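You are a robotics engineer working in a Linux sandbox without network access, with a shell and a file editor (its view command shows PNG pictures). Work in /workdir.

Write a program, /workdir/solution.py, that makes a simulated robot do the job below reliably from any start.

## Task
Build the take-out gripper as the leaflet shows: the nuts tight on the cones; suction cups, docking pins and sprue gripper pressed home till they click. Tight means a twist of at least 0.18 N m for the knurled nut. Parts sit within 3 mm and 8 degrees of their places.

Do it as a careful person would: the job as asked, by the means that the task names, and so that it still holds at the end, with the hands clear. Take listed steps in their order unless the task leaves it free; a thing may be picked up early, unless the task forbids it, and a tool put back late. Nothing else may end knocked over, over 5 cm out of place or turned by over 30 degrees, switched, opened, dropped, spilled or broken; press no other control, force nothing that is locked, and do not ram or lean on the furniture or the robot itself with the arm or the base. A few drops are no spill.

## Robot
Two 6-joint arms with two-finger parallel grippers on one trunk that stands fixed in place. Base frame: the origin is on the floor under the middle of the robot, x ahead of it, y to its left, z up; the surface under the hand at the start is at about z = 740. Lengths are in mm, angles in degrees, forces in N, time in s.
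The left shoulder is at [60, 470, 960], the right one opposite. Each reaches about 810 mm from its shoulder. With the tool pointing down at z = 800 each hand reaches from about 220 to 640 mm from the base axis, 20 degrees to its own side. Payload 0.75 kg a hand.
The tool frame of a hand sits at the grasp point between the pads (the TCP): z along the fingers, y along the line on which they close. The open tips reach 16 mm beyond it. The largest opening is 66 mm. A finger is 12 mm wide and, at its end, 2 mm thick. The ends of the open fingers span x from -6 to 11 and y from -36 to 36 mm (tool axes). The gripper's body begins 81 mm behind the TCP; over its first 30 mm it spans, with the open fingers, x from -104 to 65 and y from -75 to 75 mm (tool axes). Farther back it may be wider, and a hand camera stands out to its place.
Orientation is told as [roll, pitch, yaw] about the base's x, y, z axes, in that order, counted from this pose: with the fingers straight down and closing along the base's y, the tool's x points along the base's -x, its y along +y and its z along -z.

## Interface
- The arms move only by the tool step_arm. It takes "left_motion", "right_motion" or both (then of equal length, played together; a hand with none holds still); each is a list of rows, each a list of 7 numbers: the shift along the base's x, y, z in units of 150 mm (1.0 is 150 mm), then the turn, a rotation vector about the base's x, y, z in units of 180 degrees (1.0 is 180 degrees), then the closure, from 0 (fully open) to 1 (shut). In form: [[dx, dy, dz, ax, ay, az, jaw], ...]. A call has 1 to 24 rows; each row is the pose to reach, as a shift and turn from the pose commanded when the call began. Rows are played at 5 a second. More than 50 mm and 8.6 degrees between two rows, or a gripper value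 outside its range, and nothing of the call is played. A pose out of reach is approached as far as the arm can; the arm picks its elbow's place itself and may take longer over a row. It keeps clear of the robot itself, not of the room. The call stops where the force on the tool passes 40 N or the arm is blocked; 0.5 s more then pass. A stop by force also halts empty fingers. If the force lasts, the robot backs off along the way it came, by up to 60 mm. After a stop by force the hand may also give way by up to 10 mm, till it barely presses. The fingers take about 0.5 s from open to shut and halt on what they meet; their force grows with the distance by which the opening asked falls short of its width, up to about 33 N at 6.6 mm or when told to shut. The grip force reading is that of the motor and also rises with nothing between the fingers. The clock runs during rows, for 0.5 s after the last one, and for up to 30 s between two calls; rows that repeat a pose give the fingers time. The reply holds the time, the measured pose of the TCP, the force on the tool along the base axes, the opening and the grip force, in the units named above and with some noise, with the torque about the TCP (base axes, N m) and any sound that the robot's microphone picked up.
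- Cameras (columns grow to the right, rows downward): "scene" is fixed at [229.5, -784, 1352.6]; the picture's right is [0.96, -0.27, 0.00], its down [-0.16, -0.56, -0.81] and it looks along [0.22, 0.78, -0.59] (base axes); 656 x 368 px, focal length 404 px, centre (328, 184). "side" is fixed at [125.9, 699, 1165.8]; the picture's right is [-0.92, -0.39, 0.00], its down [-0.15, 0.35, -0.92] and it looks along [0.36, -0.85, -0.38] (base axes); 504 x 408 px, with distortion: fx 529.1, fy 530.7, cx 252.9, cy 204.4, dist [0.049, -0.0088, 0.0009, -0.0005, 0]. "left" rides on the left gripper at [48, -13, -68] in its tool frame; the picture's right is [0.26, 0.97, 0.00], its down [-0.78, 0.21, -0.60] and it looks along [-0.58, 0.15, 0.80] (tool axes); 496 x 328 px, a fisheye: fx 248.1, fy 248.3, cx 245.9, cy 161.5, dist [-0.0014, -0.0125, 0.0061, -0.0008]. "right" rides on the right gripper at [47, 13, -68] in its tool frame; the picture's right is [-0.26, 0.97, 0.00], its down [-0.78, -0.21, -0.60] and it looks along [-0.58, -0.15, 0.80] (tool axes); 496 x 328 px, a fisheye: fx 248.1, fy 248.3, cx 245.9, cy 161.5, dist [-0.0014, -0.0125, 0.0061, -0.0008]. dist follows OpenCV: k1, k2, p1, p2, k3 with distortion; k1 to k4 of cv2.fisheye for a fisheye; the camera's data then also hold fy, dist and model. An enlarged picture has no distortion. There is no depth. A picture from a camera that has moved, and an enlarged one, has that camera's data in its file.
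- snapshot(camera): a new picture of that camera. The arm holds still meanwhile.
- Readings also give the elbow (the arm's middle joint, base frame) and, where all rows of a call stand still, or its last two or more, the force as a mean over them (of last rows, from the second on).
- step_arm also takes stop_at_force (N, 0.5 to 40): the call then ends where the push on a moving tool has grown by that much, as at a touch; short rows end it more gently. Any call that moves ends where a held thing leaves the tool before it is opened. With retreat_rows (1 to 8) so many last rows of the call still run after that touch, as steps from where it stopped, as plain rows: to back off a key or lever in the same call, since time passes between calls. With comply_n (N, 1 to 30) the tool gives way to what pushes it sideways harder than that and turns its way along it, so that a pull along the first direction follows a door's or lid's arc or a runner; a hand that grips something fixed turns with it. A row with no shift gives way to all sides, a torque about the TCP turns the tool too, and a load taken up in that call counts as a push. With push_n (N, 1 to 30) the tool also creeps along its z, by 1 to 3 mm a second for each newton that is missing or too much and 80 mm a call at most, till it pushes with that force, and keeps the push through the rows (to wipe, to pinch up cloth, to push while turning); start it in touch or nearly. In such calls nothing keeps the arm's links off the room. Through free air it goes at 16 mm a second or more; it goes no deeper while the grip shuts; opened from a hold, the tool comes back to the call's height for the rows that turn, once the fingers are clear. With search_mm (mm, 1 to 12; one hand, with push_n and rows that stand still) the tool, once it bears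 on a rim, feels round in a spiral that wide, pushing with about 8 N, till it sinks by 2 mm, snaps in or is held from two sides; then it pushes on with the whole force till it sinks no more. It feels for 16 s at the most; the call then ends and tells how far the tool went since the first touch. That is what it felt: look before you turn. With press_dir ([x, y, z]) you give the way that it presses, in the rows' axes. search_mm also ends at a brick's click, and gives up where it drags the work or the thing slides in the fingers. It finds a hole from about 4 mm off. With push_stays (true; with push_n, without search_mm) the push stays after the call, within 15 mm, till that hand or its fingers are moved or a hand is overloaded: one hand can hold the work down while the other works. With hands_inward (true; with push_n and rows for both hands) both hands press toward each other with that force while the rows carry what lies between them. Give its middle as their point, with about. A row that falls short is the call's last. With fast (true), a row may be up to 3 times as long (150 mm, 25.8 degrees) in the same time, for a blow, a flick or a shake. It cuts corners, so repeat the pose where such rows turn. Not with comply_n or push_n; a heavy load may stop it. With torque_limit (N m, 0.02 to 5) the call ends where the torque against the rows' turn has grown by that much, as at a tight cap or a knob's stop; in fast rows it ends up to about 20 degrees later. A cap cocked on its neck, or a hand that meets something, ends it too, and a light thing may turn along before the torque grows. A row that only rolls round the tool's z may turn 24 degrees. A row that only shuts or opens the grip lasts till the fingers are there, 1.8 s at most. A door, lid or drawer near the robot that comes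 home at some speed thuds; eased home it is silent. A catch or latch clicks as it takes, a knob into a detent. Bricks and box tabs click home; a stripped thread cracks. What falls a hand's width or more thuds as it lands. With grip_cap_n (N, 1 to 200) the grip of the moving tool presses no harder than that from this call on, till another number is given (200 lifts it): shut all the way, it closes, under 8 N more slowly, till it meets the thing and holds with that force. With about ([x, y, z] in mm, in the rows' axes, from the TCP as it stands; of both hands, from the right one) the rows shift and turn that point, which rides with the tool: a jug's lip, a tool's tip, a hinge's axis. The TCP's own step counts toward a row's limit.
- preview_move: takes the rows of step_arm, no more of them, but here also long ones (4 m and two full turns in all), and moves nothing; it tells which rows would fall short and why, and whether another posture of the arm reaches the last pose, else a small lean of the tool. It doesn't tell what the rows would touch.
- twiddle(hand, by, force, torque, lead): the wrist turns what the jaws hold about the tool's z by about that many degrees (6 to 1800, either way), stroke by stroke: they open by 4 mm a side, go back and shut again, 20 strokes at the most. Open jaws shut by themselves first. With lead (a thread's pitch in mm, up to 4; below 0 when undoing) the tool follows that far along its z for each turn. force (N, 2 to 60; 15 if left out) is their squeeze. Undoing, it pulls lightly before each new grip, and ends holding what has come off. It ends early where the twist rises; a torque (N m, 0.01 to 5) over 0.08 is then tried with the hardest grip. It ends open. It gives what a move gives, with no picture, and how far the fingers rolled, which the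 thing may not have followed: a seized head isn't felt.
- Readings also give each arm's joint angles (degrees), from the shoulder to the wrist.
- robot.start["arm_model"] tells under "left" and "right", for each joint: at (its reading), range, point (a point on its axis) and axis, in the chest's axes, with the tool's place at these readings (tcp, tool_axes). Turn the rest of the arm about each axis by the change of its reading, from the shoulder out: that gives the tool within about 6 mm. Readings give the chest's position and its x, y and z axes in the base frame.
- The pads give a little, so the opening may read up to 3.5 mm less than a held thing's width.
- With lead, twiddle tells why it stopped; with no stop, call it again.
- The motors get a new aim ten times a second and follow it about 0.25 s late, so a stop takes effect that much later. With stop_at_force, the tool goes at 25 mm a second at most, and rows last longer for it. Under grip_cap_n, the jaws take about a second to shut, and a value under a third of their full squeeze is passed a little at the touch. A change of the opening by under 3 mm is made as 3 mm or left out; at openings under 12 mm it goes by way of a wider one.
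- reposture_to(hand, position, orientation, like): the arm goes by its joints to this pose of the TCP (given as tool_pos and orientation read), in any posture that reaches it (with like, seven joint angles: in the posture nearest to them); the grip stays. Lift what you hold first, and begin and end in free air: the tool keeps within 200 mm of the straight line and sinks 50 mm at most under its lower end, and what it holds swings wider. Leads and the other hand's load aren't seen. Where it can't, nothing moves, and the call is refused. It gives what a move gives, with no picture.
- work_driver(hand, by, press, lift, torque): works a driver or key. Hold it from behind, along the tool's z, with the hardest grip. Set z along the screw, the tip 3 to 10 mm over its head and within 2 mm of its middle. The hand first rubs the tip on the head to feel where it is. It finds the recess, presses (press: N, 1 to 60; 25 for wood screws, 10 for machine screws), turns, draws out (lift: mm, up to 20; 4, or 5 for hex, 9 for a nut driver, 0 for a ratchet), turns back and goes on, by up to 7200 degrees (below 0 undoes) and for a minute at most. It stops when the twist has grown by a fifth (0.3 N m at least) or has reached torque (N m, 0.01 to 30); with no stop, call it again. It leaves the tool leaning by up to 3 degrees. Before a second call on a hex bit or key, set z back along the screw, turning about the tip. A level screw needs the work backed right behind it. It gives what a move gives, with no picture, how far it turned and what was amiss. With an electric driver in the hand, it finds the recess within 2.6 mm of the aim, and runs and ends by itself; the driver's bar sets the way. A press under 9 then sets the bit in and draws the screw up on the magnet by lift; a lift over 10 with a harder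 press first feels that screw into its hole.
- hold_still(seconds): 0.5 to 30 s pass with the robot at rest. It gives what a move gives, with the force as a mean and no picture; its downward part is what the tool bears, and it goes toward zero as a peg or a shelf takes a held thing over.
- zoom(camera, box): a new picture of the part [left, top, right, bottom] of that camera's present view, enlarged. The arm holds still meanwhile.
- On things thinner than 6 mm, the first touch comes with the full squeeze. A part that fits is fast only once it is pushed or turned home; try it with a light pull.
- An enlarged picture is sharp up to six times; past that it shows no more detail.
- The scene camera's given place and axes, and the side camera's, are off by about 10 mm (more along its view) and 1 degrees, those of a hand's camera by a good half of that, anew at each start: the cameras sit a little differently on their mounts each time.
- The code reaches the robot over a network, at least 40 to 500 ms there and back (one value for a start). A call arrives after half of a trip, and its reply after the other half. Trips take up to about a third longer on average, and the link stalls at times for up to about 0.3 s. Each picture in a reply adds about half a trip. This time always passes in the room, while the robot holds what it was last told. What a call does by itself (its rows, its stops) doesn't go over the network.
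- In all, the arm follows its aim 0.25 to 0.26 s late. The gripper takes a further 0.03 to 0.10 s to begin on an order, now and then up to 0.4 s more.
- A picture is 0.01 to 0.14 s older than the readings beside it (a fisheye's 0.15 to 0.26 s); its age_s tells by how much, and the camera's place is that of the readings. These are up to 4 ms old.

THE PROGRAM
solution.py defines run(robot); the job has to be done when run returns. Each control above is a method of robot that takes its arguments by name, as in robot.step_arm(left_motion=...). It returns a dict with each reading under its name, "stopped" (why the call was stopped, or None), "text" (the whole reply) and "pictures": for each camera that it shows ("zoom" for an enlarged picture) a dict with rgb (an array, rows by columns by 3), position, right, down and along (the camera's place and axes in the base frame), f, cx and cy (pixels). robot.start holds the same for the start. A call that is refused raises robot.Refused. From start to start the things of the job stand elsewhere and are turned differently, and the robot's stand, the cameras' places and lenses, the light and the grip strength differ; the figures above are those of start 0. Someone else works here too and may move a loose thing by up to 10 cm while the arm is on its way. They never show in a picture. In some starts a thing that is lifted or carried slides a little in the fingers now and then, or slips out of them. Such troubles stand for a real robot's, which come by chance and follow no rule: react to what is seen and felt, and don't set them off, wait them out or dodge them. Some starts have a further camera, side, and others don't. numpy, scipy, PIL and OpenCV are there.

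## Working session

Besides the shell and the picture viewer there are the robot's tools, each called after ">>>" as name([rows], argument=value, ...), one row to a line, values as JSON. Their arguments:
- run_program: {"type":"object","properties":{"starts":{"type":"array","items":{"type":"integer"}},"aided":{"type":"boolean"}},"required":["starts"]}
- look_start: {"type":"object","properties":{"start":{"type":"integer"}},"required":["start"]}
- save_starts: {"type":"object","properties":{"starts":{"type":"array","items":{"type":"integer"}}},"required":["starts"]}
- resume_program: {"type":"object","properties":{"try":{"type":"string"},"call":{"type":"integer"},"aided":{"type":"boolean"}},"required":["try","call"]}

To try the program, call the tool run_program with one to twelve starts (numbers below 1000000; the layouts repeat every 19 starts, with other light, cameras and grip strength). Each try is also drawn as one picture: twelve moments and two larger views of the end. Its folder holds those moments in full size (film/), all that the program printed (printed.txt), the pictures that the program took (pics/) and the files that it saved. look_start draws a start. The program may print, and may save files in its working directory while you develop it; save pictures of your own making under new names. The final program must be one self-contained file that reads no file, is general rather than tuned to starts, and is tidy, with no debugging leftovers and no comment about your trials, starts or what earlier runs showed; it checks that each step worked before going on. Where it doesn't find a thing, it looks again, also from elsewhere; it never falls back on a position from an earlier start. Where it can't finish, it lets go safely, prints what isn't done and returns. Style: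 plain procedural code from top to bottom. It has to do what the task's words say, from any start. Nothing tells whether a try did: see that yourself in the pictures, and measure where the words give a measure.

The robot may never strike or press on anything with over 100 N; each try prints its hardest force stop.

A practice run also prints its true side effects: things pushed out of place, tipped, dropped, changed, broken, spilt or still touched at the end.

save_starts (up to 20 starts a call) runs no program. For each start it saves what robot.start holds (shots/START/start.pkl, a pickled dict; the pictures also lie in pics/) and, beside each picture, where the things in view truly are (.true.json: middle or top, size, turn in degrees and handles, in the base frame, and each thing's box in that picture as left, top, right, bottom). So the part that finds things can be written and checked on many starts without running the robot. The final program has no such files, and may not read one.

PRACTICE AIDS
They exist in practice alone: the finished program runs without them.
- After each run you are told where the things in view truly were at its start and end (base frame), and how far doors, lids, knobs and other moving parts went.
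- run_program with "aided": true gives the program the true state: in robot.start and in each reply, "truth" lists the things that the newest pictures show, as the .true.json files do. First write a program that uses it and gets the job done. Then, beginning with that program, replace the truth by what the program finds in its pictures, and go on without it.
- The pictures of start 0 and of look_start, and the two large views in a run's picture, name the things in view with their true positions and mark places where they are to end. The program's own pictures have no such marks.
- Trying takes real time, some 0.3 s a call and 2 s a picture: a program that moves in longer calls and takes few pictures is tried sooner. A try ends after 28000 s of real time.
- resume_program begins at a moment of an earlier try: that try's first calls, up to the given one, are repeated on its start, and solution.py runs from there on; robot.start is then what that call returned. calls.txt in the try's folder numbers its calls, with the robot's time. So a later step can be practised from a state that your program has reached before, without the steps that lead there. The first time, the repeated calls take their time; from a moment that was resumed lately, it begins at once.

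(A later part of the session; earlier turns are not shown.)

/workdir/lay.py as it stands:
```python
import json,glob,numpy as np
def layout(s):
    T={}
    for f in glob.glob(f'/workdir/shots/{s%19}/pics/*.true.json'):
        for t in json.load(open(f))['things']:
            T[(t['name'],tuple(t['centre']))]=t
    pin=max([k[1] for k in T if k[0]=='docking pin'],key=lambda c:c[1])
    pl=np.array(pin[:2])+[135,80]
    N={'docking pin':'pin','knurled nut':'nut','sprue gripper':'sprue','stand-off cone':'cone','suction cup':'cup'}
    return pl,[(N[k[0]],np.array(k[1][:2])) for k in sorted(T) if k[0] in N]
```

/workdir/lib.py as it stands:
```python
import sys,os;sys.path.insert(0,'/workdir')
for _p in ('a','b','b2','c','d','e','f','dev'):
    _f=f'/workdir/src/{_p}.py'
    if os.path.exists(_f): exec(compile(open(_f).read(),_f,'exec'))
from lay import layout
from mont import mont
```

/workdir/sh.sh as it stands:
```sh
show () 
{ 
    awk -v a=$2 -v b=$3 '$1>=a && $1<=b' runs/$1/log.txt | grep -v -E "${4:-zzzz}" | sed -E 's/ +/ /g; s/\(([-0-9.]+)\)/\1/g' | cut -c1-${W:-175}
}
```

```bash
cd /workdir; cat src/c.py; cat src/dev.py
```

```text
# ---------------------------------------------------------------- room for the hand

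# Radius and height of the cylinder that encloses each kind of part.
BULK = {"cone": (17.9, 22.0), "nut": (13.3, 14.0), "cup": (14.3, 26.0), "sprue": (11.0, 81.0), "pin": (8.0, 83.0)}
RACK_OFFSET, RACK_HALF = np.array([-135.0, -155.0, -41.0]), np.array([21.0, 101.0, 9.0])
LEAFLET_HALF_WIDTH, LEAFLET_DEPTH, LEAFLET_HEIGHT, LEAFLET_LEAN, LEAFLET_LIP = 210.0, 193.0, 265.0, rad(27), 7.0
DECK_CENTRE, DECK_HALF = np.array([-30.0, 0.0, 670.0]), np.array([212.0, 620.0, 205.0])
PARKING = {"left": np.array([300.0, 500.0, 960.0]), "right": np.array([300.0, -500.0, 960.0])}
FINGERTIP = np.array([2.6, 0.0, 16.0])


def box_points(low, high, pitch):
    axes = [np.linspace(a, b, int((b - a) / pitch) + 2) for a, b in zip(low, high)]
    points = np.stack(np.meshgrid(*axes), -1).reshape(-1, 3)
    return points[((points == low) | (points == high)).any(1)]


def finger_points():
    """Points on one finger, with y counted outward from its pad."""
    points = []
    for s in (0, 3, 7, 12, 17, 23, 30, 37, 45, 53, 61, 69, 78, 88):
        half = 5.5 + 0.326 * min(s, 69)
        for y in (0.08 * s, min(2 + 0.44 * s, 27)):
            points += [FINGERTIP + (x, y, -s) for x in np.linspace(-half, half, int(half / 4.5) + 2)]
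    return np.array(points)


FINGER = finger_points()
FINGER_ENDS = 2 * int((FINGER[:, 2] > FINGERTIP[2] - 20).sum())
HAND_BODY = np.vstack([box_points((-20, -77, -112), (20, 77, -81), 16),
                       box_points((-40, -35, -200), (40, 35, -112), 25),
                       [(x, y, z) for y in (-22, -11, 0, 11, 22) for x, z in
                        ((61, -71), (71, -81), (49, -78), (35, -83), (65, -110), (-102, -94), (-83, -104),
                         (-64, -112), (-111, -117), (-45, -112), (-100, -140))]])


def hand_points(opening):
    """Points on the hand, those on the ends of the fingers first."""
    finger = FINGER + [0, opening / 2, 0]
    return np.vstack([np.stack([finger, finger * [1, -1, 1]], 1).reshape(-1, 3), HAND_BODY])


def part_points(kind, foot, R):
    radius, height = BULK[kind]
    return np.vstack([circle(foot + z * R[:, 2], radius, 10, R)[0] for z in (0, height / 2, height)])


def top_of(part):
    return part_points(part.kind, part.foot, part.R)[:, 2].max()


def box_distance(points, centre, R, half):
    local = np.tensordot(R.T, points - centre, (1, -1))
    d = [np.abs(x) - size for x, size in zip(local, half)]
    return np.sqrt(sum(np.maximum(x, 0) ** 2 for x in d)) + np.minimum(np.max(d, 0), 0)


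def plate_distance(points):
    return box_distance(points, on_plate(np.array([0, 0, -25.0])), about_z(W.plate[3]), np.r_[PLATE_HALF, 25.0])


def leaflet_distance(points):
    x, y, z = np.moveaxis((points - [*W.leaflet[:2], TABLE_Z]) @ about_z(W.leaflet[2]), -1, 0)
    in_front = z * np.sin(LEAFLET_LEAN) - x * np.cos(LEAFLET_LEAN)
    return np.max([in_front, np.abs(y) - LEAFLET_HALF_WIDTH, x - LEAFLET_DEPTH, z - LEAFLET_HEIGHT], 0) - 3


def posts(skip, margin):
    """Upright cylinders on the table and the plate, those that can be knocked over with a margin: x, y, radius, top."""
    found = [(*on_plate(stud)[:2], 5.0, W.plate[2] + STUD_HEIGHT) for stud in STUDS]
    found += [(*shoulder[:2], 95.0, 1020.0) for shoulder in SHOULDER.values()]
    for part in W.parts:
        if not any(part is other for other in skip):
            radius, height = np.add(BULK[part.kind], margin * (part.foot[2] < RACK_FLOOR + 5))
            if has_fallen(part):
                found += [(x, y, radius, z + radius) for x, y, z in part.foot + np.linspace(0, height, 7)[:, None] * part.R[:, 2]]
            else:
                found.append((*part.foot[:2], radius, part.foot[2] + height))
    return np.array(found)


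def clearance(points, skip=(), ends=0, margin=0.0):
    """The least distance from each set of points to anything; the first few may come close to what is below."""
    table = points[..., 2] - TABLE_Z
    plate = plate_distance(points)
    table[..., :ends] += 30
    plate[..., :ends] += 30 * (points[..., :ends, 2].min(-1, keepdims=True, initial=1e4) > W.plate[2] - 4)
    d = np.min([table, plate, box_distance(points, on_plate(RACK_OFFSET), about_z(W.plate[3]), RACK_HALF),
                box_distance(points, DECK_CENTRE, LEVEL, DECK_HALF), leaflet_distance(points)], 0).min(-1)
    low, high = points.reshape(-1, 3).min(0), points.reshape(-1, 3).max(0)
    for x, y, radius, top in posts(skip, margin):
        if low[2] - 30 < top and (np.abs((low + high)[:2] / 2 - (x, y)) < (high - low)[:2] / 2 + radius + 30).all():
            side, above = np.hypot(points[..., 0] - x, points[..., 1] - y) - radius, points[..., 2] - top
            gap = np.hypot(np.maximum(side, 0), np.maximum(above, 0)) + np.minimum(np.maximum(side, above), 0)
            d = np.minimum(d, gap.min(-1))
    return d


def placed(points, p, R):
    """Points of the tool in the base frame, for a pose or a stack of poses."""
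    return p[..., None, :] + points @ np.swapaxes(R, -1, -2)


def moving_points(hand):
    """The hand as it is now, with what it holds."""
    arm = W.arm[hand]
    points = hand_points(arm.gap)
    if arm.held:
        points = np.vstack([points, part_points(arm.held.kind, arm.grip.foot, arm.grip.R)])
    return points


def within_reach(hand, p, R, margin=2.0):
    """The position drawn toward the shoulder as far as the arm needs."""
    w = p - HAND_LENGTH * R[:, 2] - SHOULDER[hand] - W.arm[hand].model[14:17]
    room = np.sqrt(max((REACH - margin) ** 2 - w[2] ** 2, 1.0))
    return p - np.r_[unit(w[:2]), 0] * max(0.0, np.hypot(w[0], w[1]) - room)


def travel(hand, p, R, rest=1):
    """Go from one free pose to another, over whatever stands between, and slowly where there is little room."""
    arm = W.arm[hand]
    points, (p0, R0), best = moving_points(hand), true_pose(hand), None
    for height in (0, 860, 900, 940, 990, 1050):
        stops = [joints_for(hand, within_reach(hand, np.r_[a[:2], height], axes), axes)
                 for a, axes in ((p0, R0), (p, R)) if a[2] < height - 5]
        stops = [arm.q] + [np.clip(q, JOINT_LOW, JOINT_HIGH) for q in stops] + [joints_for(hand, p, R)]
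        path = np.vstack([arm.q] + [np.linspace(a, b, int(np.abs(b - a).max() / rad(2.5)) + 2)[1:]
                                    for a, b in zip(stops, stops[1:])])
        shapes = placed(points, *map(np.array, zip(*(true_pose(hand, q) for q in path))))
        gone = np.r_[0, np.cumsum(np.linalg.norm(np.diff(shapes[:, ::7], axis=0), axis=2).max(1))]
        room, from_ends = clearance(shapes, [arm.held]), np.array([gone, gone[-1] - gone])
        spare = (room - np.minimum((room[[0, -1], None] - 2 + 0.15 * from_ends).min(0), 25.0)).min()
        if best is None or spare > best[0]:
            best = spare, path, gone, np.minimum(room - 3, 10 + 0.4 * from_ends.min(0))
        if spare >= 0:
            break
    spare, path, gone, pace = best
    if spare < -1: log('   TRAVEL spare', spare, room[[0, -1]])  #D
    pace = np.clip(pace, 7, 22 if arm.held else 44)
    rows = np.r_[0, np.cumsum(np.diff(gone) / np.minimum(pace[1:], pace[:-1]))]
    times = np.linspace(0, rows[-1], int(rows[-1]) + 2)[1:]
    drive(hand, np.column_stack([np.interp(times, rows, joint) for joint in path.T]), rest=rest)


def lifted(hand, p, R, height):
    return within_reach(hand, p + height * UP, R), R


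def rise(hand, height):
    p, R = true_pose(hand)
    glide(hand, *lifted(hand, p, R, height), step=10, rest=2)


def change_opening(hand, opening):
    """Open or shut the empty fingers, higher up if they would meet something."""
    arm = W.arm[hand]
    if abs(arm.gap - opening) < 2:
        return order_opening(hand, opening)
    fingers = np.array([hand_points(gap)[:2 * len(FINGER)] for gap in np.linspace(arm.gap, opening, 5)])
    for _ in range(3):
        room = clearance(placed(fingers, *true_pose(hand)))
        if room.min() < min(room[0], 10) - 1:
            rise(hand, 25)
    set_opening(hand, opening)


def parked(hand):
    return norm(true_pose(hand)[0] - PARKING[hand]) < 40


def park(hand):
    if not parked(hand):
        travel(hand, PARKING[hand], attitude(bearing(hand, PARKING[hand]), rad(10)), rest=0)


def use(hand):
    """Get the other arm out of the way."""
    park(HANDS[1 - HANDS.index(hand)])

# ---- development only
import pickle, time, sys
from traceback import format_exc
np.set_printoptions(precision=1, suppress=True, linewidth=250)
LOG = []
LOGFILE = []
class Spy:
    def __init__(s, robot):
        s.robot, s.start, s.Refused, s.n, s.truth = robot, robot.start, robot.Refused, 0, robot.start.get('truth')
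        s.txt = open('texts.txt', 'w'); LOGFILE.append(open('log.txt', 'w'))
    def __getattr__(s, name):
        def call(**kw):
            r = getattr(s.robot, name)(**kw); s.n += 1
            if r.get('truth') is not None: s.truth = r['truth']
            if name == 'zoom' and kw['camera'] in HANDS:
                pic = dict(r['pictures']['zoom']); pic['rgb'] = cv2.imencode('.jpg', pic['rgb'], [1, 95])[1]
                LOG.append(dict(n=s.n, hand=kw['camera'], picture=pic, truth=r.get('truth'), state=pickle.dumps({k: v for k, v in state().items() if k != 'sightings'})))
            short = {k: (v if 'motion' not in k else (len(v), np.round(v[-1], 3).tolist())) for k, v in kw.items()}
            lines = [l for l in r['text'].split('\n') if not l.startswith(('left_', 'right_', 'chest', 'time_s', 'left joints', 'right joints'))]
            s.txt.write(f"{s.n} t={r.get('time_s')} {name} {short} stopped={r.get('stopped')} gap={r.get('left_finger_gap')},{r.get('right_finger_gap')} | {' / '.join(lines)[:400]}\n"); s.txt.flush()
            heard = [l for l in lines if l.startswith('heard') or 'out of reach' in l]
            if heard or r.get('stopped'): log('   !!', heard, r.get('stopped'))
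            return r
        return call
def log(*a):
    if LOGFILE: print(f"{W.robot.n:4d} {W.reply.get('time_s', 0):6.0f}", ' '.join(str(x) for x in a).replace('np.float64', '').replace('np.int64', '').replace('array', '').replace('np.float32', ''), file=LOGFILE[0], flush=True)
def state(): return {k: v for k, v in vars(W).items() if k not in ('robot', 'reply')}
def checkpoint(name):
    pickle.dump((W.robot.n, state()), open(f'cp_{name}.pkl', 'wb')); log('CHECKPOINT', name)
def restore(robot, blob):
    import base64, zlib
    n, st = pickle.loads(zlib.decompress(base64.b64decode(blob))); vars(W).update(st); W.robot = robot; robot.n = n; W.reply = robot.start
    for part in W.parts: vars(part).setdefault('turn_known', False); vars(part).setdefault('stalls', 0)
    for hand in HANDS:
        arm = W.arm[hand]
        if not hasattr(arm, 'play'): arm.play, arm.doubt = PLAY, np.diag(np.r_[np.zeros(6), PLAY_SPREAD ** 2]); resync(arm); take_over(hand)
DRIVES = []
def dump(): pickle.dump(LOG, open('log.pkl', 'wb')); pickle.dump(DRIVES, open('drives.pkl', 'wb'))
def say(tag, hand, goal=None):
    p, R = true_pose(hand)
    log('  ', tag, 'err', None if goal is None else p - goal, 'F', np.array(W.reply[hand + '_contact_force']), 'Tz', W.reply[hand + '_ft_torque'][2], 'gap', W.arm[hand].gap)
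def truth(part):
    T = [t for t in (W.robot.truth or []) if part.kind in t['name']]
    if not T: return ''
    t = min(T, key=lambda t: norm(np.array(t['centre'][:2]) - middle_point(part)[:2])); return 'TRUE', t['centre'], t['yaw'], t['tilt']
def shot(X, half=60):
    cam = 'side' if 'side' in W.cams else 'scene'; p = W.cams[cam]
    d = np.array(X) + 15 * UP - p['position']; z = d @ p['along']
    u, v = p['cx'] + p['f'] * d @ p['right'] / z, p['cy'] + p['f'] * d @ p['down'] / z; w = half * p['f'] / z
    H, Wd = p['shape']
    if SHOTS and 0 < u < Wd and 0 < v < H: W.robot.zoom(camera=cam, box=[float(x) for x in (max(0, u - w), max(0, v - w), min(Wd, u + w), min(H, v + w))]); log('   shot', cam)
SHOTS = True
def keep_cams(robot):
    W.cams = {k: dict({a: b for a, b in p.items() if a != 'rgb'}, shape=p['rgb'].shape[:2]) for k, p in robot.start['pictures'].items()}
def drawfit(view, edges, k=1, im=None):
    if im is None: im = cv2.resize(view.rgb[..., ::-1].astype(np.uint8), None, fx=k, fy=k, interpolation=cv2.INTER_CUBIC)
    for uv, i in zip(edges.uv, edges.good): cv2.circle(im, tuple(((uv + .5) * k - .5).round().astype(int)), 1, (0, 255, 0) if i else (255, 0, 255), -1)
    return im
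DROPS = {}
def DROP(hand, hover):
    kind = W.arm[hand].held.kind
    if DROPS.get(kind, 0) <= 0 or getattr(W.arm[hand].held, 'dropped', 0) or abs(W.arm[hand].grip.R[2, 2]) < 0.75: return False
    if not hasattr(W, 'drops'): W.drops = dict(DROPS)
    if W.drops[kind] <= 0: return False
    W.drops[kind] -= 1
    rng = np.random.default_rng(int(W.reply['time_s']))
    p, R = true_pose(hand); u = rng.uniform(0.0, 0.6); goal = p + (hover[0] - p) * u; goal[2] = max(p[2], hover[0][2])
    goal = within_reach(hand, goal, R)
    for t in (25, -25, 15, -15, 0):
        R2 = R @ about_y(rad(t)); g2 = within_reach(hand, goal + 10 * UP, R2)
        if reachable(hand, g2, R2) and clearance(placed(moving_points(hand), g2, R2), [W.arm[hand].held]) > 10:
            R = R2; travel(hand, g2, R); break
    log('DROP', kind, W.arm[hand].held.foot)
    order_opening(hand, 50); glide(hand, true_pose(hand)[0] + 30 * np.r_[unit((hover[0] - p)[:2]), 0.2], R, step=8, rest=3)
    forget(W.arm[hand].held); W.arm[hand].held = None
    return True
ONLY = ()
```

```bash
cd /workdir; . ./sh.sh; W=190; show 026_start149 862 1000 'creep|steer|descend|again|notice|seen ' | head -70
```

```text
 862 1619 in place sprue (([ 0.5, 0.4, -0.9]), 0.84, 91, 0.78) ('TRUE', [505.0, 40.0, 818.0], 88.0, 0)
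 862 1619 confirm 1.0 0.77
 862 1619 CHECKPOINT sprue
 862 1619 plan cup [604.6 4.9 740. ] [ 0. -0. 1.] [42. 43.5 46. ] right score -6.2 shift [ -0. -55. 0.] z [ 0.3 0.7 -0.7] False
 863 1630 TRAVEL spare -5.053320771572977 [23.3 2. ]
 868 1652 inspect cup [604.2 4.1 740. ] (([0., 0., 0.]), 0.68, 1.9, 0.97, 0.66, 0.0) ('TRUE', [604.0, 7.0, 753.0], 49.0, 0)
 877 1668 over bore err [ 1.2 -0.8 2.6] F [4.5 3.1 0. ] Tz 0.15 gap 0.0
 881 1672 in bore err [ 2.7 -0.8 1.8] F [3.4 0.2 4.1] Tz 0.17 gap 0.0
 882 1672 shot side
 883 1673 pressing err [ 2.5 -2. 0.5] F [ 7.3 3.9 -0.4] Tz 0.0 gap 0.0
 884 1676 slid err [-0.2 -1.2 -2.9] F [ 7.6 4.5 -2.2] Tz -0.09 gap 0.0
 885 1676 shot side
 887 1680 search right [604. -52.2 740. ] [('cup', 1)]
 889 1684 new cup [604.2 3.9 753. ] [ 0. -0. 1.] 0.91 ('TRUE', [604.0, 7.0, 753.0], 49.0, 0)
 889 1684 plan cup [604.2 3.9 740. ] [ 0. -0. 1.] [42. 43.5 46. ] right score -6.5 shift [ -0. -55. 0.] z [ 0.3 0.7 -0.7] False
 892 1698 inspect cup [604. 4.1 740. ] (([0., 0., 0.]), 0.68, 1.9, 0.97, 0.66, 0.0) ('TRUE', [604.0, 7.0, 753.0], 49.0, 0)
 897 1709 over bore err [-0.5 0.3 6. ] F [-5.1 -4.6 3.2] Tz 0.09 gap 0.0
 899 1711 in bore err [1.9 0.4 4.9] F [0. 0.3 4.1] Tz 0.09 gap 0.0
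 900 1711 shot side
 901 1712 pressing err [ 1.3 -0.7 2.5] F [-3.1 -2. 4. ] Tz 0.05 gap 0.0
 902 1715 slid err [-0.8 -0.5 -2.2] F [ 8.7 4.6 -2. ] Tz 0.01 gap 0.0
 903 1715 shot side
 905 1718 search right [603.3 -51.5 740. ] [('cup', 1)]
 907 1722 new cup [604.1 4. 753. ] [-0. -0. 1.] 0.87 ('TRUE', [604.0, 7.0, 753.0], 49.0, 0)
 907 1722 plan cup [604.1 4. 740. ] [-0. -0. 1.] [42. 43.5 46. ] right score -6.6 shift [ -0. -55. 0.] z [ 0.3 0.7 -0.7] False
 910 1736 inspect cup [604. 4.2 740. ] (([-0., 0., 0.]), 0.7, 1.9, 1.0, 0.67, 0.0) ('TRUE', [604.0, 7.0, 753.0], 49.0, 0)
 916 1748 over bore err [0.5 0.2 4.8] F [3. 2. 1.] Tz 0.02 gap 0.0
 918 1750 in bore err [1.4 0.5 4.2] F [-2.4 -3.1 4.5] Tz 0.08 gap 0.0
 919 1750 shot side
 920 1751 pressing err [ 1.4 -0.5 2.6] F [-1.8 -1.1 6.1] Tz 0.02 gap 0.0
 921 1754 slid err [-0.4 -1.3 -2.6] F [ 7.3 3.9 -3.3] Tz -0.02 gap 0.0
 922 1754 shot side
 924 1758 search right [603.7 -52.2 740. ] [('cup', 1)]
 926 1761 new cup [604.2 4.3 753. ] [-0. -0. 1.] 0.86 ('TRUE', [604.0, 7.0, 753.0], 49.0, 0)
 926 1761 plan cup [604.2 4.3 740. ] [-0. -0. 1.] [42. 43.5 46. ] right score -6.5 shift [ -0. -55. 0.] z [ 0.3 0.7 -0.7] False
 929 1776 inspect cup [604.1 4.1 740. ] (([-0., 0., 0.]), 0.7, 1.9, 0.99, 0.66, 0.0) ('TRUE', [604.0, 7.0, 753.0], 49.0, 0)
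 936 1789 over bore err [0.2 0.3 5.9] F [0.6 0.5 1.8] Tz -0.04 gap 0.0
 939 1792 in bore err [ 3. -1.5 1.4] F [-3.4 -2.8 6.5] Tz 0.13 gap 0.0
 940 1792 shot side
 941 1793 pressing err [ 2.9 -4.2 0.4] F [ 5.1 2.9 -0.6] Tz -0.04 gap 0.0
 942 1796 slid err [-0.2 -1. -2.7] F [ 8.6 5.3 -2.3] Tz 0.0 gap 0.0
 943 1796 shot side
 945 1799 search right [603.9 -52. 740. ] [('cup', 1)]
 947 1803 new cup [603.9 4.2 753. ] [-0. -0. 1.] 0.87 ('TRUE', [604.0, 7.0, 753.0], 50.0, 0)
 947 1803 plan cup [603.9 4.2 740. ] [-0. -0. 1.] [42. 43.5 46. ] right score -6.7 shift [ -0. -55. 0.] z [ 0.3 0.7 -0.7] False
 950 1818 inspect cup [604.2 3.9 740. ] (([-0., -0., 0.]), 0.7, 1.9, 1.0, 0.7, 0.0) ('TRUE', [604.0, 7.0, 753.0], 50.0, 0)
 960 1836 over bore err [ 0.2 -0.3 5.4] F [-4.1 -3.8 2.6] Tz 0.11 gap 0.0
 962 1838 in bore err [2.4 0.1 4.1] F [1.2 1.4 3.5] Tz 0.17 gap 0.0
 963 1838 shot side
 964 1839 pressing err [ 2.5 -3. 1.1] F [ 6.7 3.4 -0.6] Tz 0.06 gap 0.0
 965 1842 slid err [-0.3 -0.4 -3.2] F [ 6.2 4.2 -3. ] Tz -0.04 gap 0.0
 966 1842 shot side
 968 1845 search right [603.9 -51.5 740. ] [('cup', 1)]
 970 1849 new cup [604. 4. 753.] [-0. -0. 1.] 0.7 ('TRUE', [604.0, 7.0, 753.0], 50.0, 0)
 970 1849 plan cup [604. 4. 740.] [-0. -0. 1.] [42. 43.5 46. ] right score -6.7 shift [ -0. -55. 0.] z [ 0.3 0.7 -0.7] False
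 973 1865 inspect cup [604.3 3.8 740. ] (([ 0., -0., 0.]), 0.67, 1.8, 0.92, 0.67, 0.0) ('TRUE', [604.0, 7.0, 753.0], 50.0, 0)
 978 1876 over bore err [-0.2 -0.7 5.1] F [-7.3 -5. 2.3] Tz 0.07 gap 0.0
 981 1880 in bore err [ 3.2 -0.2 2.5] F [-1.1 -1.4 4.3] Tz 0.12 gap 0.0
 982 1880 shot side
 983 1881 pressing err [ 2.3 -1.4 0.9] F [ 7.8 4.8 -0.8] Tz 0.08 gap 0.0
 984 1884 slid err [ 0.4 0. -3.5] F [ 7.3 4.2 -2.3] Tz -0.05 gap 0.0
 985 1884 shot side
 987 1887 search right [604.7 -51.3 740. ] [('cup', 1)]
 989 1891 new cup [604.1 4.2 753. ] [ 0. -0. 1.] 0.87 ('TRUE', [604.0, 7.0, 753.0], 50.0, 0)
 989 1891 plan cup [604.1 4.2 740. ] [ 0. -0. 1.] [42. 43.5 46. ] right score -6.5 shift [ -0. -55. 0.] z [ 0.3 0.7 -0.7] False
 992 1905 inspect cup [604.4 4.3 740. ] (([-0., 0., 0.]), 0.66, 1.9, 1.0, 0.69, 0.0) ('TRUE', [604.0, 7.0, 753.0], 50.0, 0)
 998 1917 over bore err [ 0.5 -0.3 4.7] F [-1.2 -0.4 3. ] Tz 0.0 gap 0.0
1000 1919 in bore err [ 1.8 -0.6 3.4] F [ 0. -0.3 4.8] Tz 0.17 gap 0.0
```

```bash
cd /workdir; ls runs/026_start149 | head; ls runs/026_start149/pics | sed -n '1,400p' | grep -E '^(88[0-9]|90[0-3]|86[0-9])_' | grep png | tr '\n' ' '; cat mont.py; grep -n "SHAPES = " -A8 src/b2.py src/b.py | head -30
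```

```text
calls.txt
cp_cone.pkl
cp_nut.pkl
cp_sprue.pkl
cp_survey.pkl
drives.pkl
film
film.png
log.pkl
log.txt
import sys,cv2,numpy as np
def mont(fs,out,cols=3,size=None,label=True):
    ims=[cv2.imread(f) if isinstance(f,str) else f for f in fs]
    if size: ims=[cv2.resize(i,(size,int(size*i.shape[0]/i.shape[1])),interpolation=cv2.INTER_AREA) for i in ims]
    H=max(i.shape[0] for i in ims);W=max(i.shape[1] for i in ims)
    o=[]
    for f,i in zip(fs,ims):
        i=cv2.copyMakeBorder(i,0,H-i.shape[0]+2,0,W-i.shape[1]+2,0)
        if label and isinstance(f,str): cv2.putText(i,f.split('/')[-1][:-4],(3,14),0,0.45,(0,255,255),1)
        o.append(i)
    while len(o)%cols:o.append(o[0]*0)
    cv2.imwrite(out,np.vstack([np.hstack(o[k:k+cols]) for k in range(0,len(o),cols)]))
if __name__=='__main__':
    mont(sys.argv[3:],'v/a.png',int(sys.argv[1]),int(sys.argv[2]) or None)
src/b2.py:4:SHAPES = {"cone": [(0, 17.95), (12, 17.95), (22, 13.05)],
src/b2.py-5-          "nut": [(0, 13), (14, 13)],
src/b2.py-6-          "cup": [(0, 8.9), (13, 8.9), (13.01, 12.9), (17.5, 7.4), (26, 14.2)],
src/b2.py-7-          "sprue": [(12, 10.92), (58, 10.92)],
src/b2.py-8-          "pin": [(13, 7.96), (73, 7.96), (83, 3.96)]}
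src/b2.py-9-MATERIAL = {"cone": "white", "nut": "red", "cup": "blue", "sprue": "green", "pin": "gold"}
src/b2.py-10-MARK_HEIGHT = {"cup": 18.7, "sprue": 75.0}
src/b2.py-11-INNER_RIMS = {"cone": (5.45, 13.0)}
src/b2.py-12-TABLE_AROUND = {"cone": 0.7, "nut": 0.7, "cup": 0.55, "sprue": 0.5, "pin": 0.0}
```

```bash
cd /workdir; ls runs/026_start149/pics | grep png | awk 'NR>150 && NR<200' | tr '\n' ' '; grep -n -E "^(868|882|885|900|903) " runs/026_start149/texts.txt | cut -c1-260
```

```text
1586_zoom.png 1589_zoom.png 1593_zoom.png 1596_zoom.png 1606_zoom.png 1609_zoom.png 1613_zoom.png 1616_zoom.png 1624_zoom.png 1627_zoom.png 1632_zoom.png 1635_zoom.png 1646_zoom.png 1649_zoom.png 1653_zoom.png 1656_zoom.png 1664_zoom.png 1667_zoom.png 1671_zoom.png 1674_zoom.png 1682_zoom.png 1685_zoom.png 1689_zoom.png 1692_zoom.png 1701_zoom.png 1704_zoom.png 1708_zoom.png 1712_zoom.png 171_zoom.png 1721_zoom.png 1724_zoom.png 1728_zoom.png 1731_zoom.png 1739_zoom.png 173_zoom.png 1742_zoom.png 1746_zoom.png 1749_zoom.png 1760_zoom.png 1763_zoom.png 1767_zoom.png 1770_zoom.png 1779_zoom.png 1782_zoom.png 1786_zoom.png 1790_zoom.png 1802_zoom.png 1805_zoom.png 1810_zoom.png 868:868 t=None zoom {'camera': 'right', 'box': [70.0, 0.0, 420.0, 250.0]} stopped=None gap=None,None | 0.94 times; it has an f, cx and cy of its own
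882:882 t=None zoom {'camera': 'side', 'box': [301.9304704636633, 219.7866404476604, 359.87423712316803, 277.73040710716515]} stopped=None gap=None,None | 7.08 times; it has an f, cx and cy of its own
885:885 t=None zoom {'camera': 'side', 'box': [313.18026261608827, 231.1364083973165, 374.35052372833536, 292.3066695095636]} stopped=None gap=None,None | 6.71 times; it has an f, cx and cy of its own
900:900 t=None zoom {'camera': 'side', 'box': [301.86493468231777, 219.80576345346108, 359.8141379434609, 277.75496671460417]} stopped=None gap=None,None | 7.07 times; it has an f, cx and cy of its own
903:903 t=None zoom {'camera': 'side', 'box': [312.6707188498297, 231.03341725811813, 373.81170345550714, 292.1744018637956]} stopped=None gap=None,None | 6.71 times; it has an f, cx and cy of its own
```

```bash
cd /workdir; P=runs/026_start149/pics; python3 mont.py 3 400 $P/868_zoom.png $P/882_zoom.png $P/885_zoom.png $P/900_zoom.png $P/903_zoom.png $P/919_zoom.png
```

```text
[ WARN:0@0.017] global loadsave.cpp:275 findDecoder imread_('runs/026_start149/pics/868_zoom.png'): can't open/read file: check file path/integrity
[ WARN:0@0.018] global loadsave.cpp:275 findDecoder imread_('runs/026_start149/pics/882_zoom.png'): can't open/read file: check file path/integrity
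[ WARN:0@0.018] global loadsave.cpp:275 findDecoder imread_('runs/026_start149/pics/885_zoom.png'): can't open/read file: check file path/integrity
[ WARN:0@0.018] global loadsave.cpp:275 findDecoder imread_('runs/026_start149/pics/900_zoom.png'): can't open/read file: check file path/integrity
[ WARN:0@0.018] global loadsave.cpp:275 findDecoder imread_('runs/026_start149/pics/903_zoom.png'): can't open/read file: check file path/integrity
[ WARN:0@0.018] global loadsave.cpp:275 findDecoder imread_('runs/026_start149/pics/919_zoom.png'): can't open/read file: check file path/integrity
Traceback (most recent call last):
  File "/workdir/mont.py", line 14, in <module>
    mont(sys.argv[3:],'v/a.png',int(sys.argv[1]),int(sys.argv[2]) or None)
    ~~~~^^^^^^^^^^^^^^^^^^^^^^^^^^^^^^^^^^^^^^^^^^^^^^^^^^^^^^^^^^^^^^^^^^
  File "/workdir/mont.py", line 4, in mont
    if size: ims=[cv2.resize(i,(size,int(size*i.shape[0]/i.shape[1])),interpolation=cv2.INTER_AREA) for i in ims]
                                              ^^^^^^^
AttributeError: 'NoneType' object has no attribute 'shape'
```

View /workdir/v/a.png

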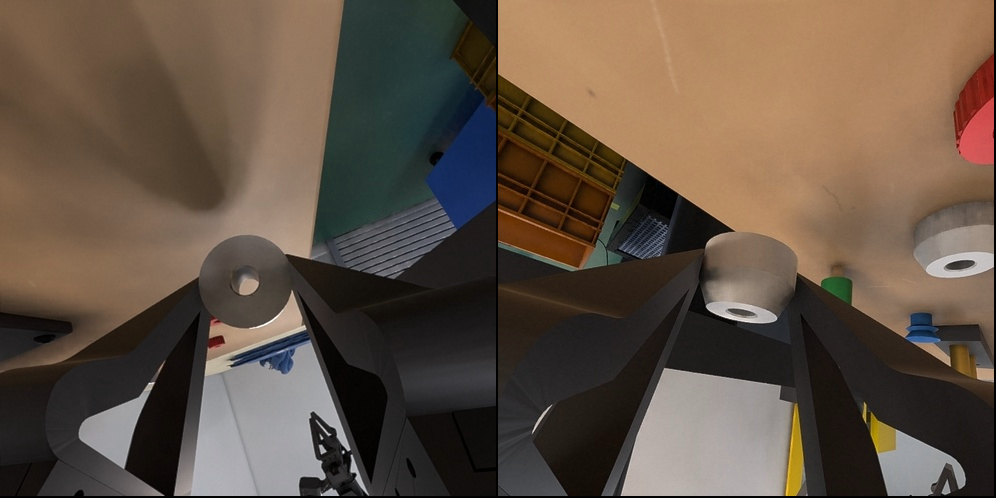

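```bash
cd /workdir; ls runs/026_start149/pics | grep png | sort -n | awk -F_ '$1>=860 && $1<=925' | tr '\n' ' '; sed -n '866,886p' runs/026_start149/calls.txt | cut -c1-120; cat off.py | head -40
```

```text
881_zoom.png 887_zoom.png 898_zoom.png 901_zoom.png 924_zoom.png 866 1647.2 s step_arm
867 1652.2 s step_arm
868 1652.4 s zoom
869 1658.7 s step_arm
870 1659.8 s step_arm
871 1661.4 s step_arm
872 1662.5 s step_arm
873 1663.5 s step_arm
874 1664.6 s step_arm
875 1665.6 s step_arm
876 1666.7 s step_arm
877 1668.0 s step_arm
878 1668.9 s step_arm
879 1670.0 s step_arm
880 1671.1 s step_arm
881 1672.1 s step_arm
882 1672.3 s zoom
883 1673.4 s step_arm
884 1676.5 s step_arm
885 1676.6 s zoom
886 1678.0 s step_arm
exec(open('/workdir/lib.py').read())
import glob,json
def load(run): return pickle.load(open(f'/workdir/runs/{run}/log.pkl','rb'))
def view_of(L,n):
    e=next(e for e in L if e['n']>=n); vars(W).update(pickle.loads(e['state'])); W.sightings=[]; W.truth=e["truth"]; W.robot=SimpleNamespace(truth=e["truth"],n=e["n"])
    v=make_view(e['hand'],dict(e['picture'],rgb=cv2.imdecode(e['picture']['rgb'],1))); v.n=e['n']; return v
def bgr(v,g=1.): return (255*(v.rgb[...,::-1]/255.)**g).astype(np.uint8).copy()
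```

```bash
cd /workdir; P=runs/026_start149/pics; python3 mont.py 3 420 $P/881_zoom.png $P/887_zoom.png $P/898_zoom.png $P/901_zoom.png $P/924_zoom.png
```

```text
(no output)
```

View /workdir/v/a.png

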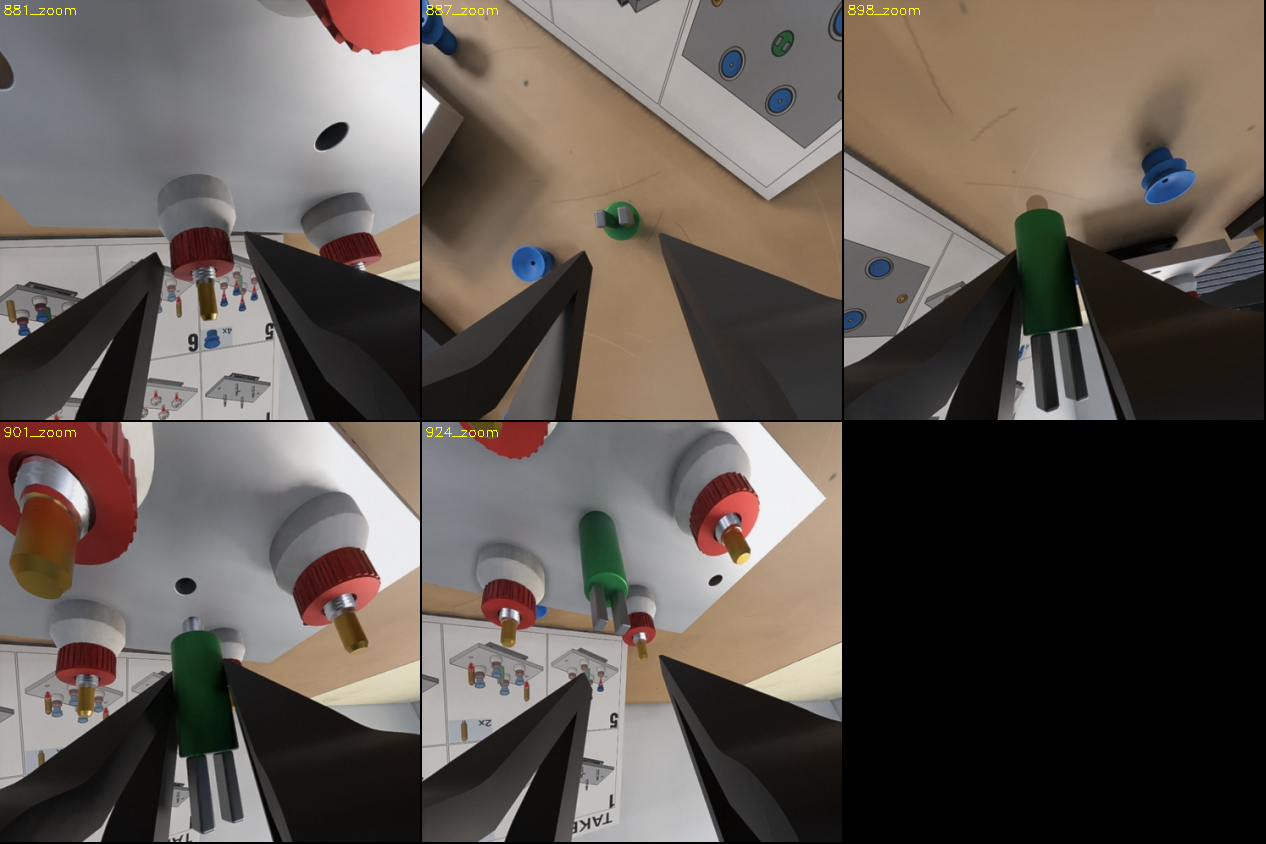

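```bash
cd /workdir; P=runs/026_start149/pics; F=$(ls $P | grep png | sort -n | awk -F_ '$1>=925 && $1<=1000' | head -9 | sed "s#^#$P/#"); echo $F; python3 mont.py 3 420 $F
```

```text
runs/026_start149/pics/931_zoom.png runs/026_start149/pics/945_zoom.png runs/026_start149/pics/948_zoom.png runs/026_start149/pics/952_zoom.png runs/026_start149/pics/955_zoom.png runs/026_start149/pics/963_zoom.png runs/026_start149/pics/966_zoom.png runs/026_start149/pics/970_zoom.png runs/026_start149/pics/974_zoom.png
```

View /workdir/v/a.png

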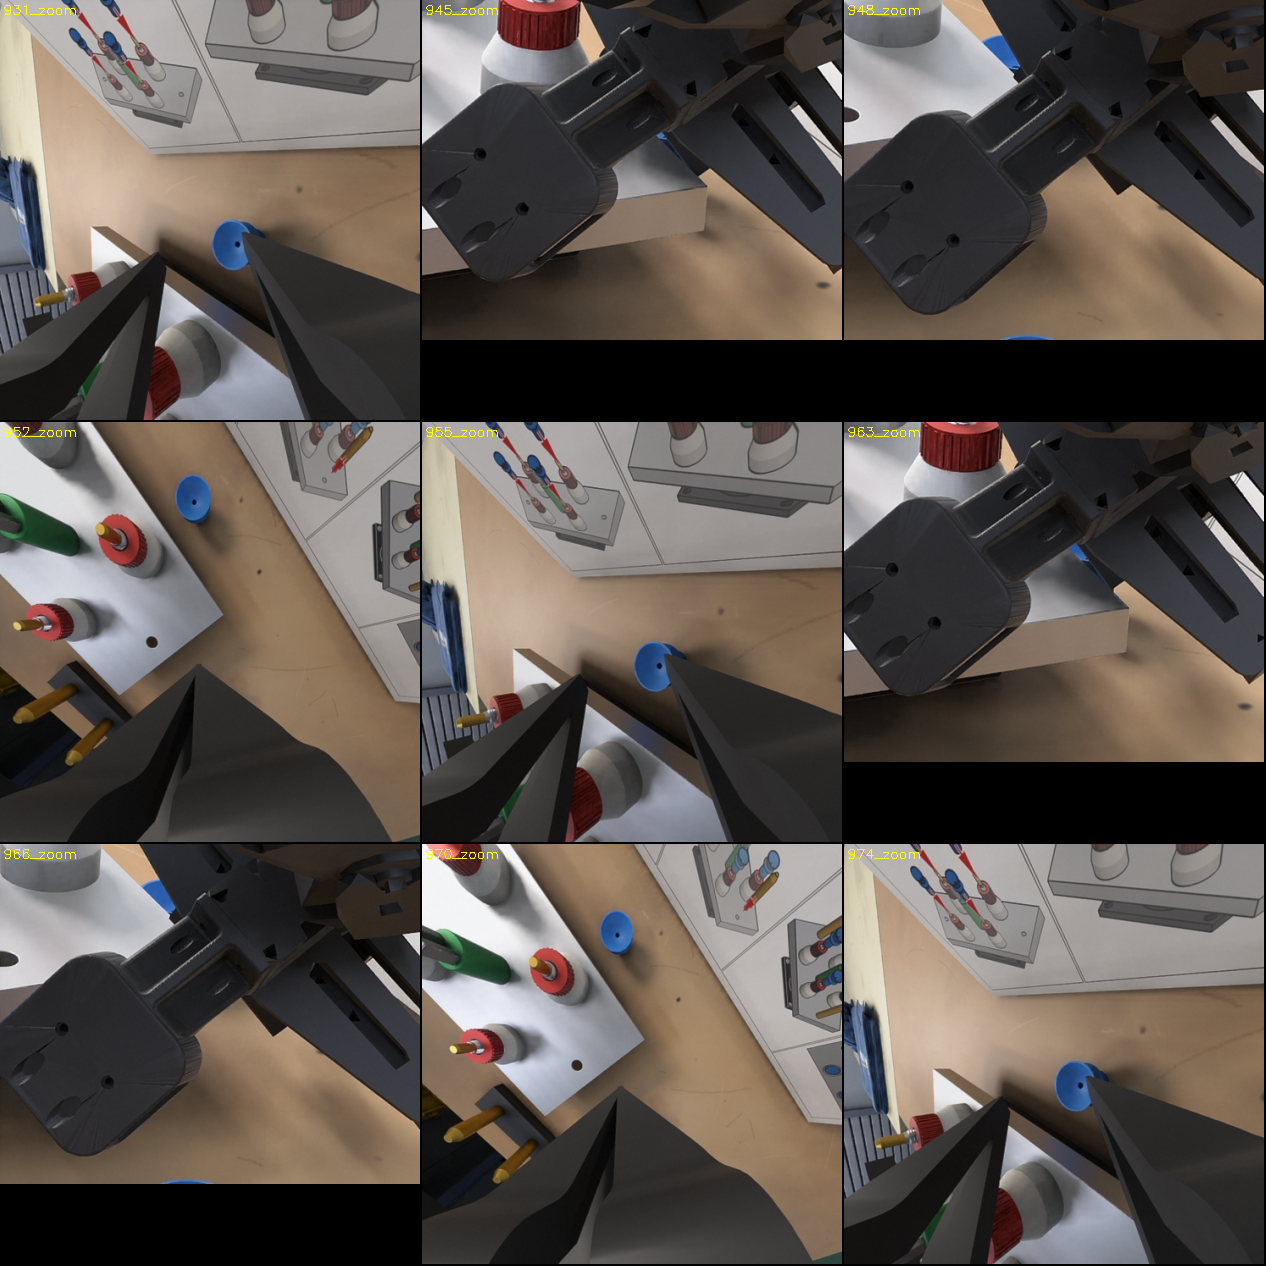

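```bash
cd /workdir; cat lib.py; cat t23.py; . ./sh.sh; W=170; show 026_start168 850 1010 'creep|steer|descend|again|notice|seen |shot|inspect|search' | head -40; grep -n "PLATE_HALF =" src/*.py
```

```text
import sys,os;sys.path.insert(0,'/workdir')
for _p in ('a','b','b2','c','d','e','f','dev'):
    _f=f'/workdir/src/{_p}.py'
    if os.path.exists(_f): exec(compile(open(_f).read(),_f,'exec'))
from lay import layout
from mont import mont
from off import *
n,st=pickle.load(open('runs/023_start130/cp_sprue.pkl','rb')); vars(W).update(st); W.balks=[]
cup=min(loose_parts('cup'),key=lambda p:norm(p.foot[:2]-(604,7)))
def f(a):
    x,y,tilt,hd=a
    cup.R=about_z(rad(hd))@about_y(rad(tilt)); cup.foot=np.array([x,y,740+foot_over_floor('cup',cup.R)])-(cup.R@middle_of('cup'))*(1,1,0)
    t=time.time()
    try: m=plan_move([(cup,open_places('cup')[0])])[0]
    except Trouble: return f'{a} none {time.time()-t:.0f}s'
    if m.shift is None: return f'{a} grip {m.hand} {m.score:.1f} to {m.place.point} {m.place.R[:,2]} {time.time()-t:.0f}s'
    return f'{a} slide {m.hand} open {m.opening} room {m.room:.1f} shift {m.shift} z {m.R[:,2]} y {m.R[:,1]} st {stretch(m.hand,m.p,m.R):.0f} {time.time()-t:.0f}s'
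from multiprocessing import Pool
A=[(604,5,0,0),(608,-15,0,0),(610,-10,73,-90),(610,-20,73,-90),(610,-20,73,0),(615,-40,73,-90),(615,-40,73,180),(616,-42,180,0),(623,-68,73,110),(615,-90,73,90),(600,-120,73,90),(600,-60,73,-60)]
with Pool(2) as P:
    for l in P.map(f,A,1): print(l)
 850 1531 swung [-0.4 0.1 -1.9]
 852 1534 stroke 28 err [-1.5 0.7 -2. ] F [-7.1 -8.5 2.4] Tz 0.44 gap 24.8
 852 1534 grip 32.7 26.859084109805554
 854 1536 in place nut (([0. , 0.3, 0.1]), 0.76, 50, 0.73) ('TRUE', [547.0, -4.0, 819.0], -3.0, 0)
 855 1538 CHECKPOINT nut
 855 1538 plan sprue [ 595.9 -220.9 740. ] [-0. 0. 1.] [ 0. 0. -12.] right score -2.6 shift None z [ 0.4 0.4 -0.8] (([ 0., 0., -12.]), ([0., 0., 1.]))
 859 1547 jaws 49.0 [238.3 258.7]
 865 1559 down err [0.1 0.3 0.3] F [-2.5 -2.1 1.3] Tz 0.05 gap 34.0
 866 1561 shut err [0.1 0.5 0.1] F [-0.7 -1.1 2.8] Tz 0.02 gap 20.8
 869 1563 inhand sprue [21.2 -0. 33.4] (([-1.2, -1.5, 2.2]), ([ 0.2, 1.7, -0.1]), 0.81, 77) None
 869 1563 jaws -1.5000000000000002 None False ('TRUE', [593.0, -219.0, 820.0], 139.0, 1)
 872 1571 plate 104 123 [ 0. -0. 0.2] [-0.1 0.2 0. ]
 872 1571 inhand sprue [20. -1.5 35.5] (([ 0.5, -0. , -0.2]), ([-0. , 1.4, 0. ]), 0.86, 89) None
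 872 1571 jaws 4.000000000000001 [267.1 433.1] False ('TRUE', [501.0, 40.0, 852.0], 90.0, 2)
 877 1576 aimed [-0.6 -0.2 2.5]
 881 1580 entering -3.4 err [ 0.2 0.5 -3.4] [-2.0, -1.7, 1.5] 1.5
 890 1589 sunk -11.3 err [ 1.1 0.9 -11.3] [-1.9, -3.2, 8.5]
 891 1590 push 4 -11.7 [-1. -0.8] err None F [ 0.7 2.3 11.6] Tz 0.01 gap 20.8
 892 1590 !! ['heard: snap'] None
 892 1591 push 8 -12.6 [-1.5 -1.6] err None F [ 0.9 2.3 12.5] Tz 0.08 gap 20.8
 897 1598 in place sprue (([ 0.8, 0.3, -0.6]), 0.89, 96, 0.79) ('TRUE', [505.0, 40.0, 818.0], 90.0, 0)
 897 1598 confirm 1.0 0.77
 897 1598 CHECKPOINT sprue
 897 1598 plan cup [605.2 5.3 740. ] [-0. -0. 1.] [42. 43.5 46. ] right score -5.6 shift [ -0. -55. 0.] z [ 0.3 0.7 -0.7] False
 898 1610 TRAVEL spare -4.995670045976182 [19.2 2.4]
 908 1643 over bore err [ 0.4 -0.3 6.5] F [-3.5 -2.1 1.3] Tz 0.01 gap 0.0
 913 1648 in bore err [ 1.3 -0.7 1.2] F [ 0.1 -1.3 3. ] Tz 0.05 gap 0.0
 915 1649 pressing err [ 1.5 -2.8 -0.8] F [ 8.9 6. -1.3] Tz 0.06 gap 0.0
 916 1652 slid err [-0. -1.3 -5.2] F [ 7.9 4.2 -4.1] Tz -0.05 gap 0.0
 921 1658 new cup [604.5 -14.6 752.3] [ 0. -1. 0.3] 0.98 ('TRUE', [604.0, -12.0, 752.0], 20.0, 74)
 921 1658 plan cup [604.2 -2.2 748.5] [ 0. -1. 0.3] [42. 43.5 46. ] right score -0.5 shift [ -0. -55. 0.] z [ 0.3 0.7 -0.7] False
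 931 1685 over bore err [-0.2 -0.6 4.9] F [ 0.5 0. -0.4] Tz 0.02 gap 0.0
 933 1687 in bore err [ 0.5 0.4 -0.4] F [-8.2 -5.2 2.6] Tz 0.04 gap 0.0
 935 1688 pressing err [-1.3 1.1 -2. ] F [4.6 4.7 1.6] Tz 0.03 gap 0.0
 936 1691 slid err [-3.1 -1.8 -7.8] F [ 9.2 4.4 -3.1] Tz -0.01 gap 0.0
 941 1697 new cup [601.6 -42.1 753. ] [-0. -0. -1.] 0.75 ('TRUE', [601.0, -40.0, 753.0], -59.0, 180)
 941 1697 plan cup [601.6 -42.1 766. ] [-0. -0. -1.] [42. 43.5 46. ] right score -0.2 shift [ -0. -55. 0.] z [ 0.2 0.7 -0.7] False
 952 1721 over bore err [-0.3 0.1 8.4] F [-9.3 -5. 2. ] Tz 0.04 gap 0.0
 956 1725 in bore err [ 0.7 -0.3 0.5] F [-4.1 -3.5 2.2] Tz 0.09 gap 0.0
 958 1726 pressing err [ 0.3 -0.6 -0.3] F [-5.5 -4.1 4.3] Tz -0.04 gap 0.0
src/b.py:8:PLATE_HALF = np.array([67.5, 120.0])
```

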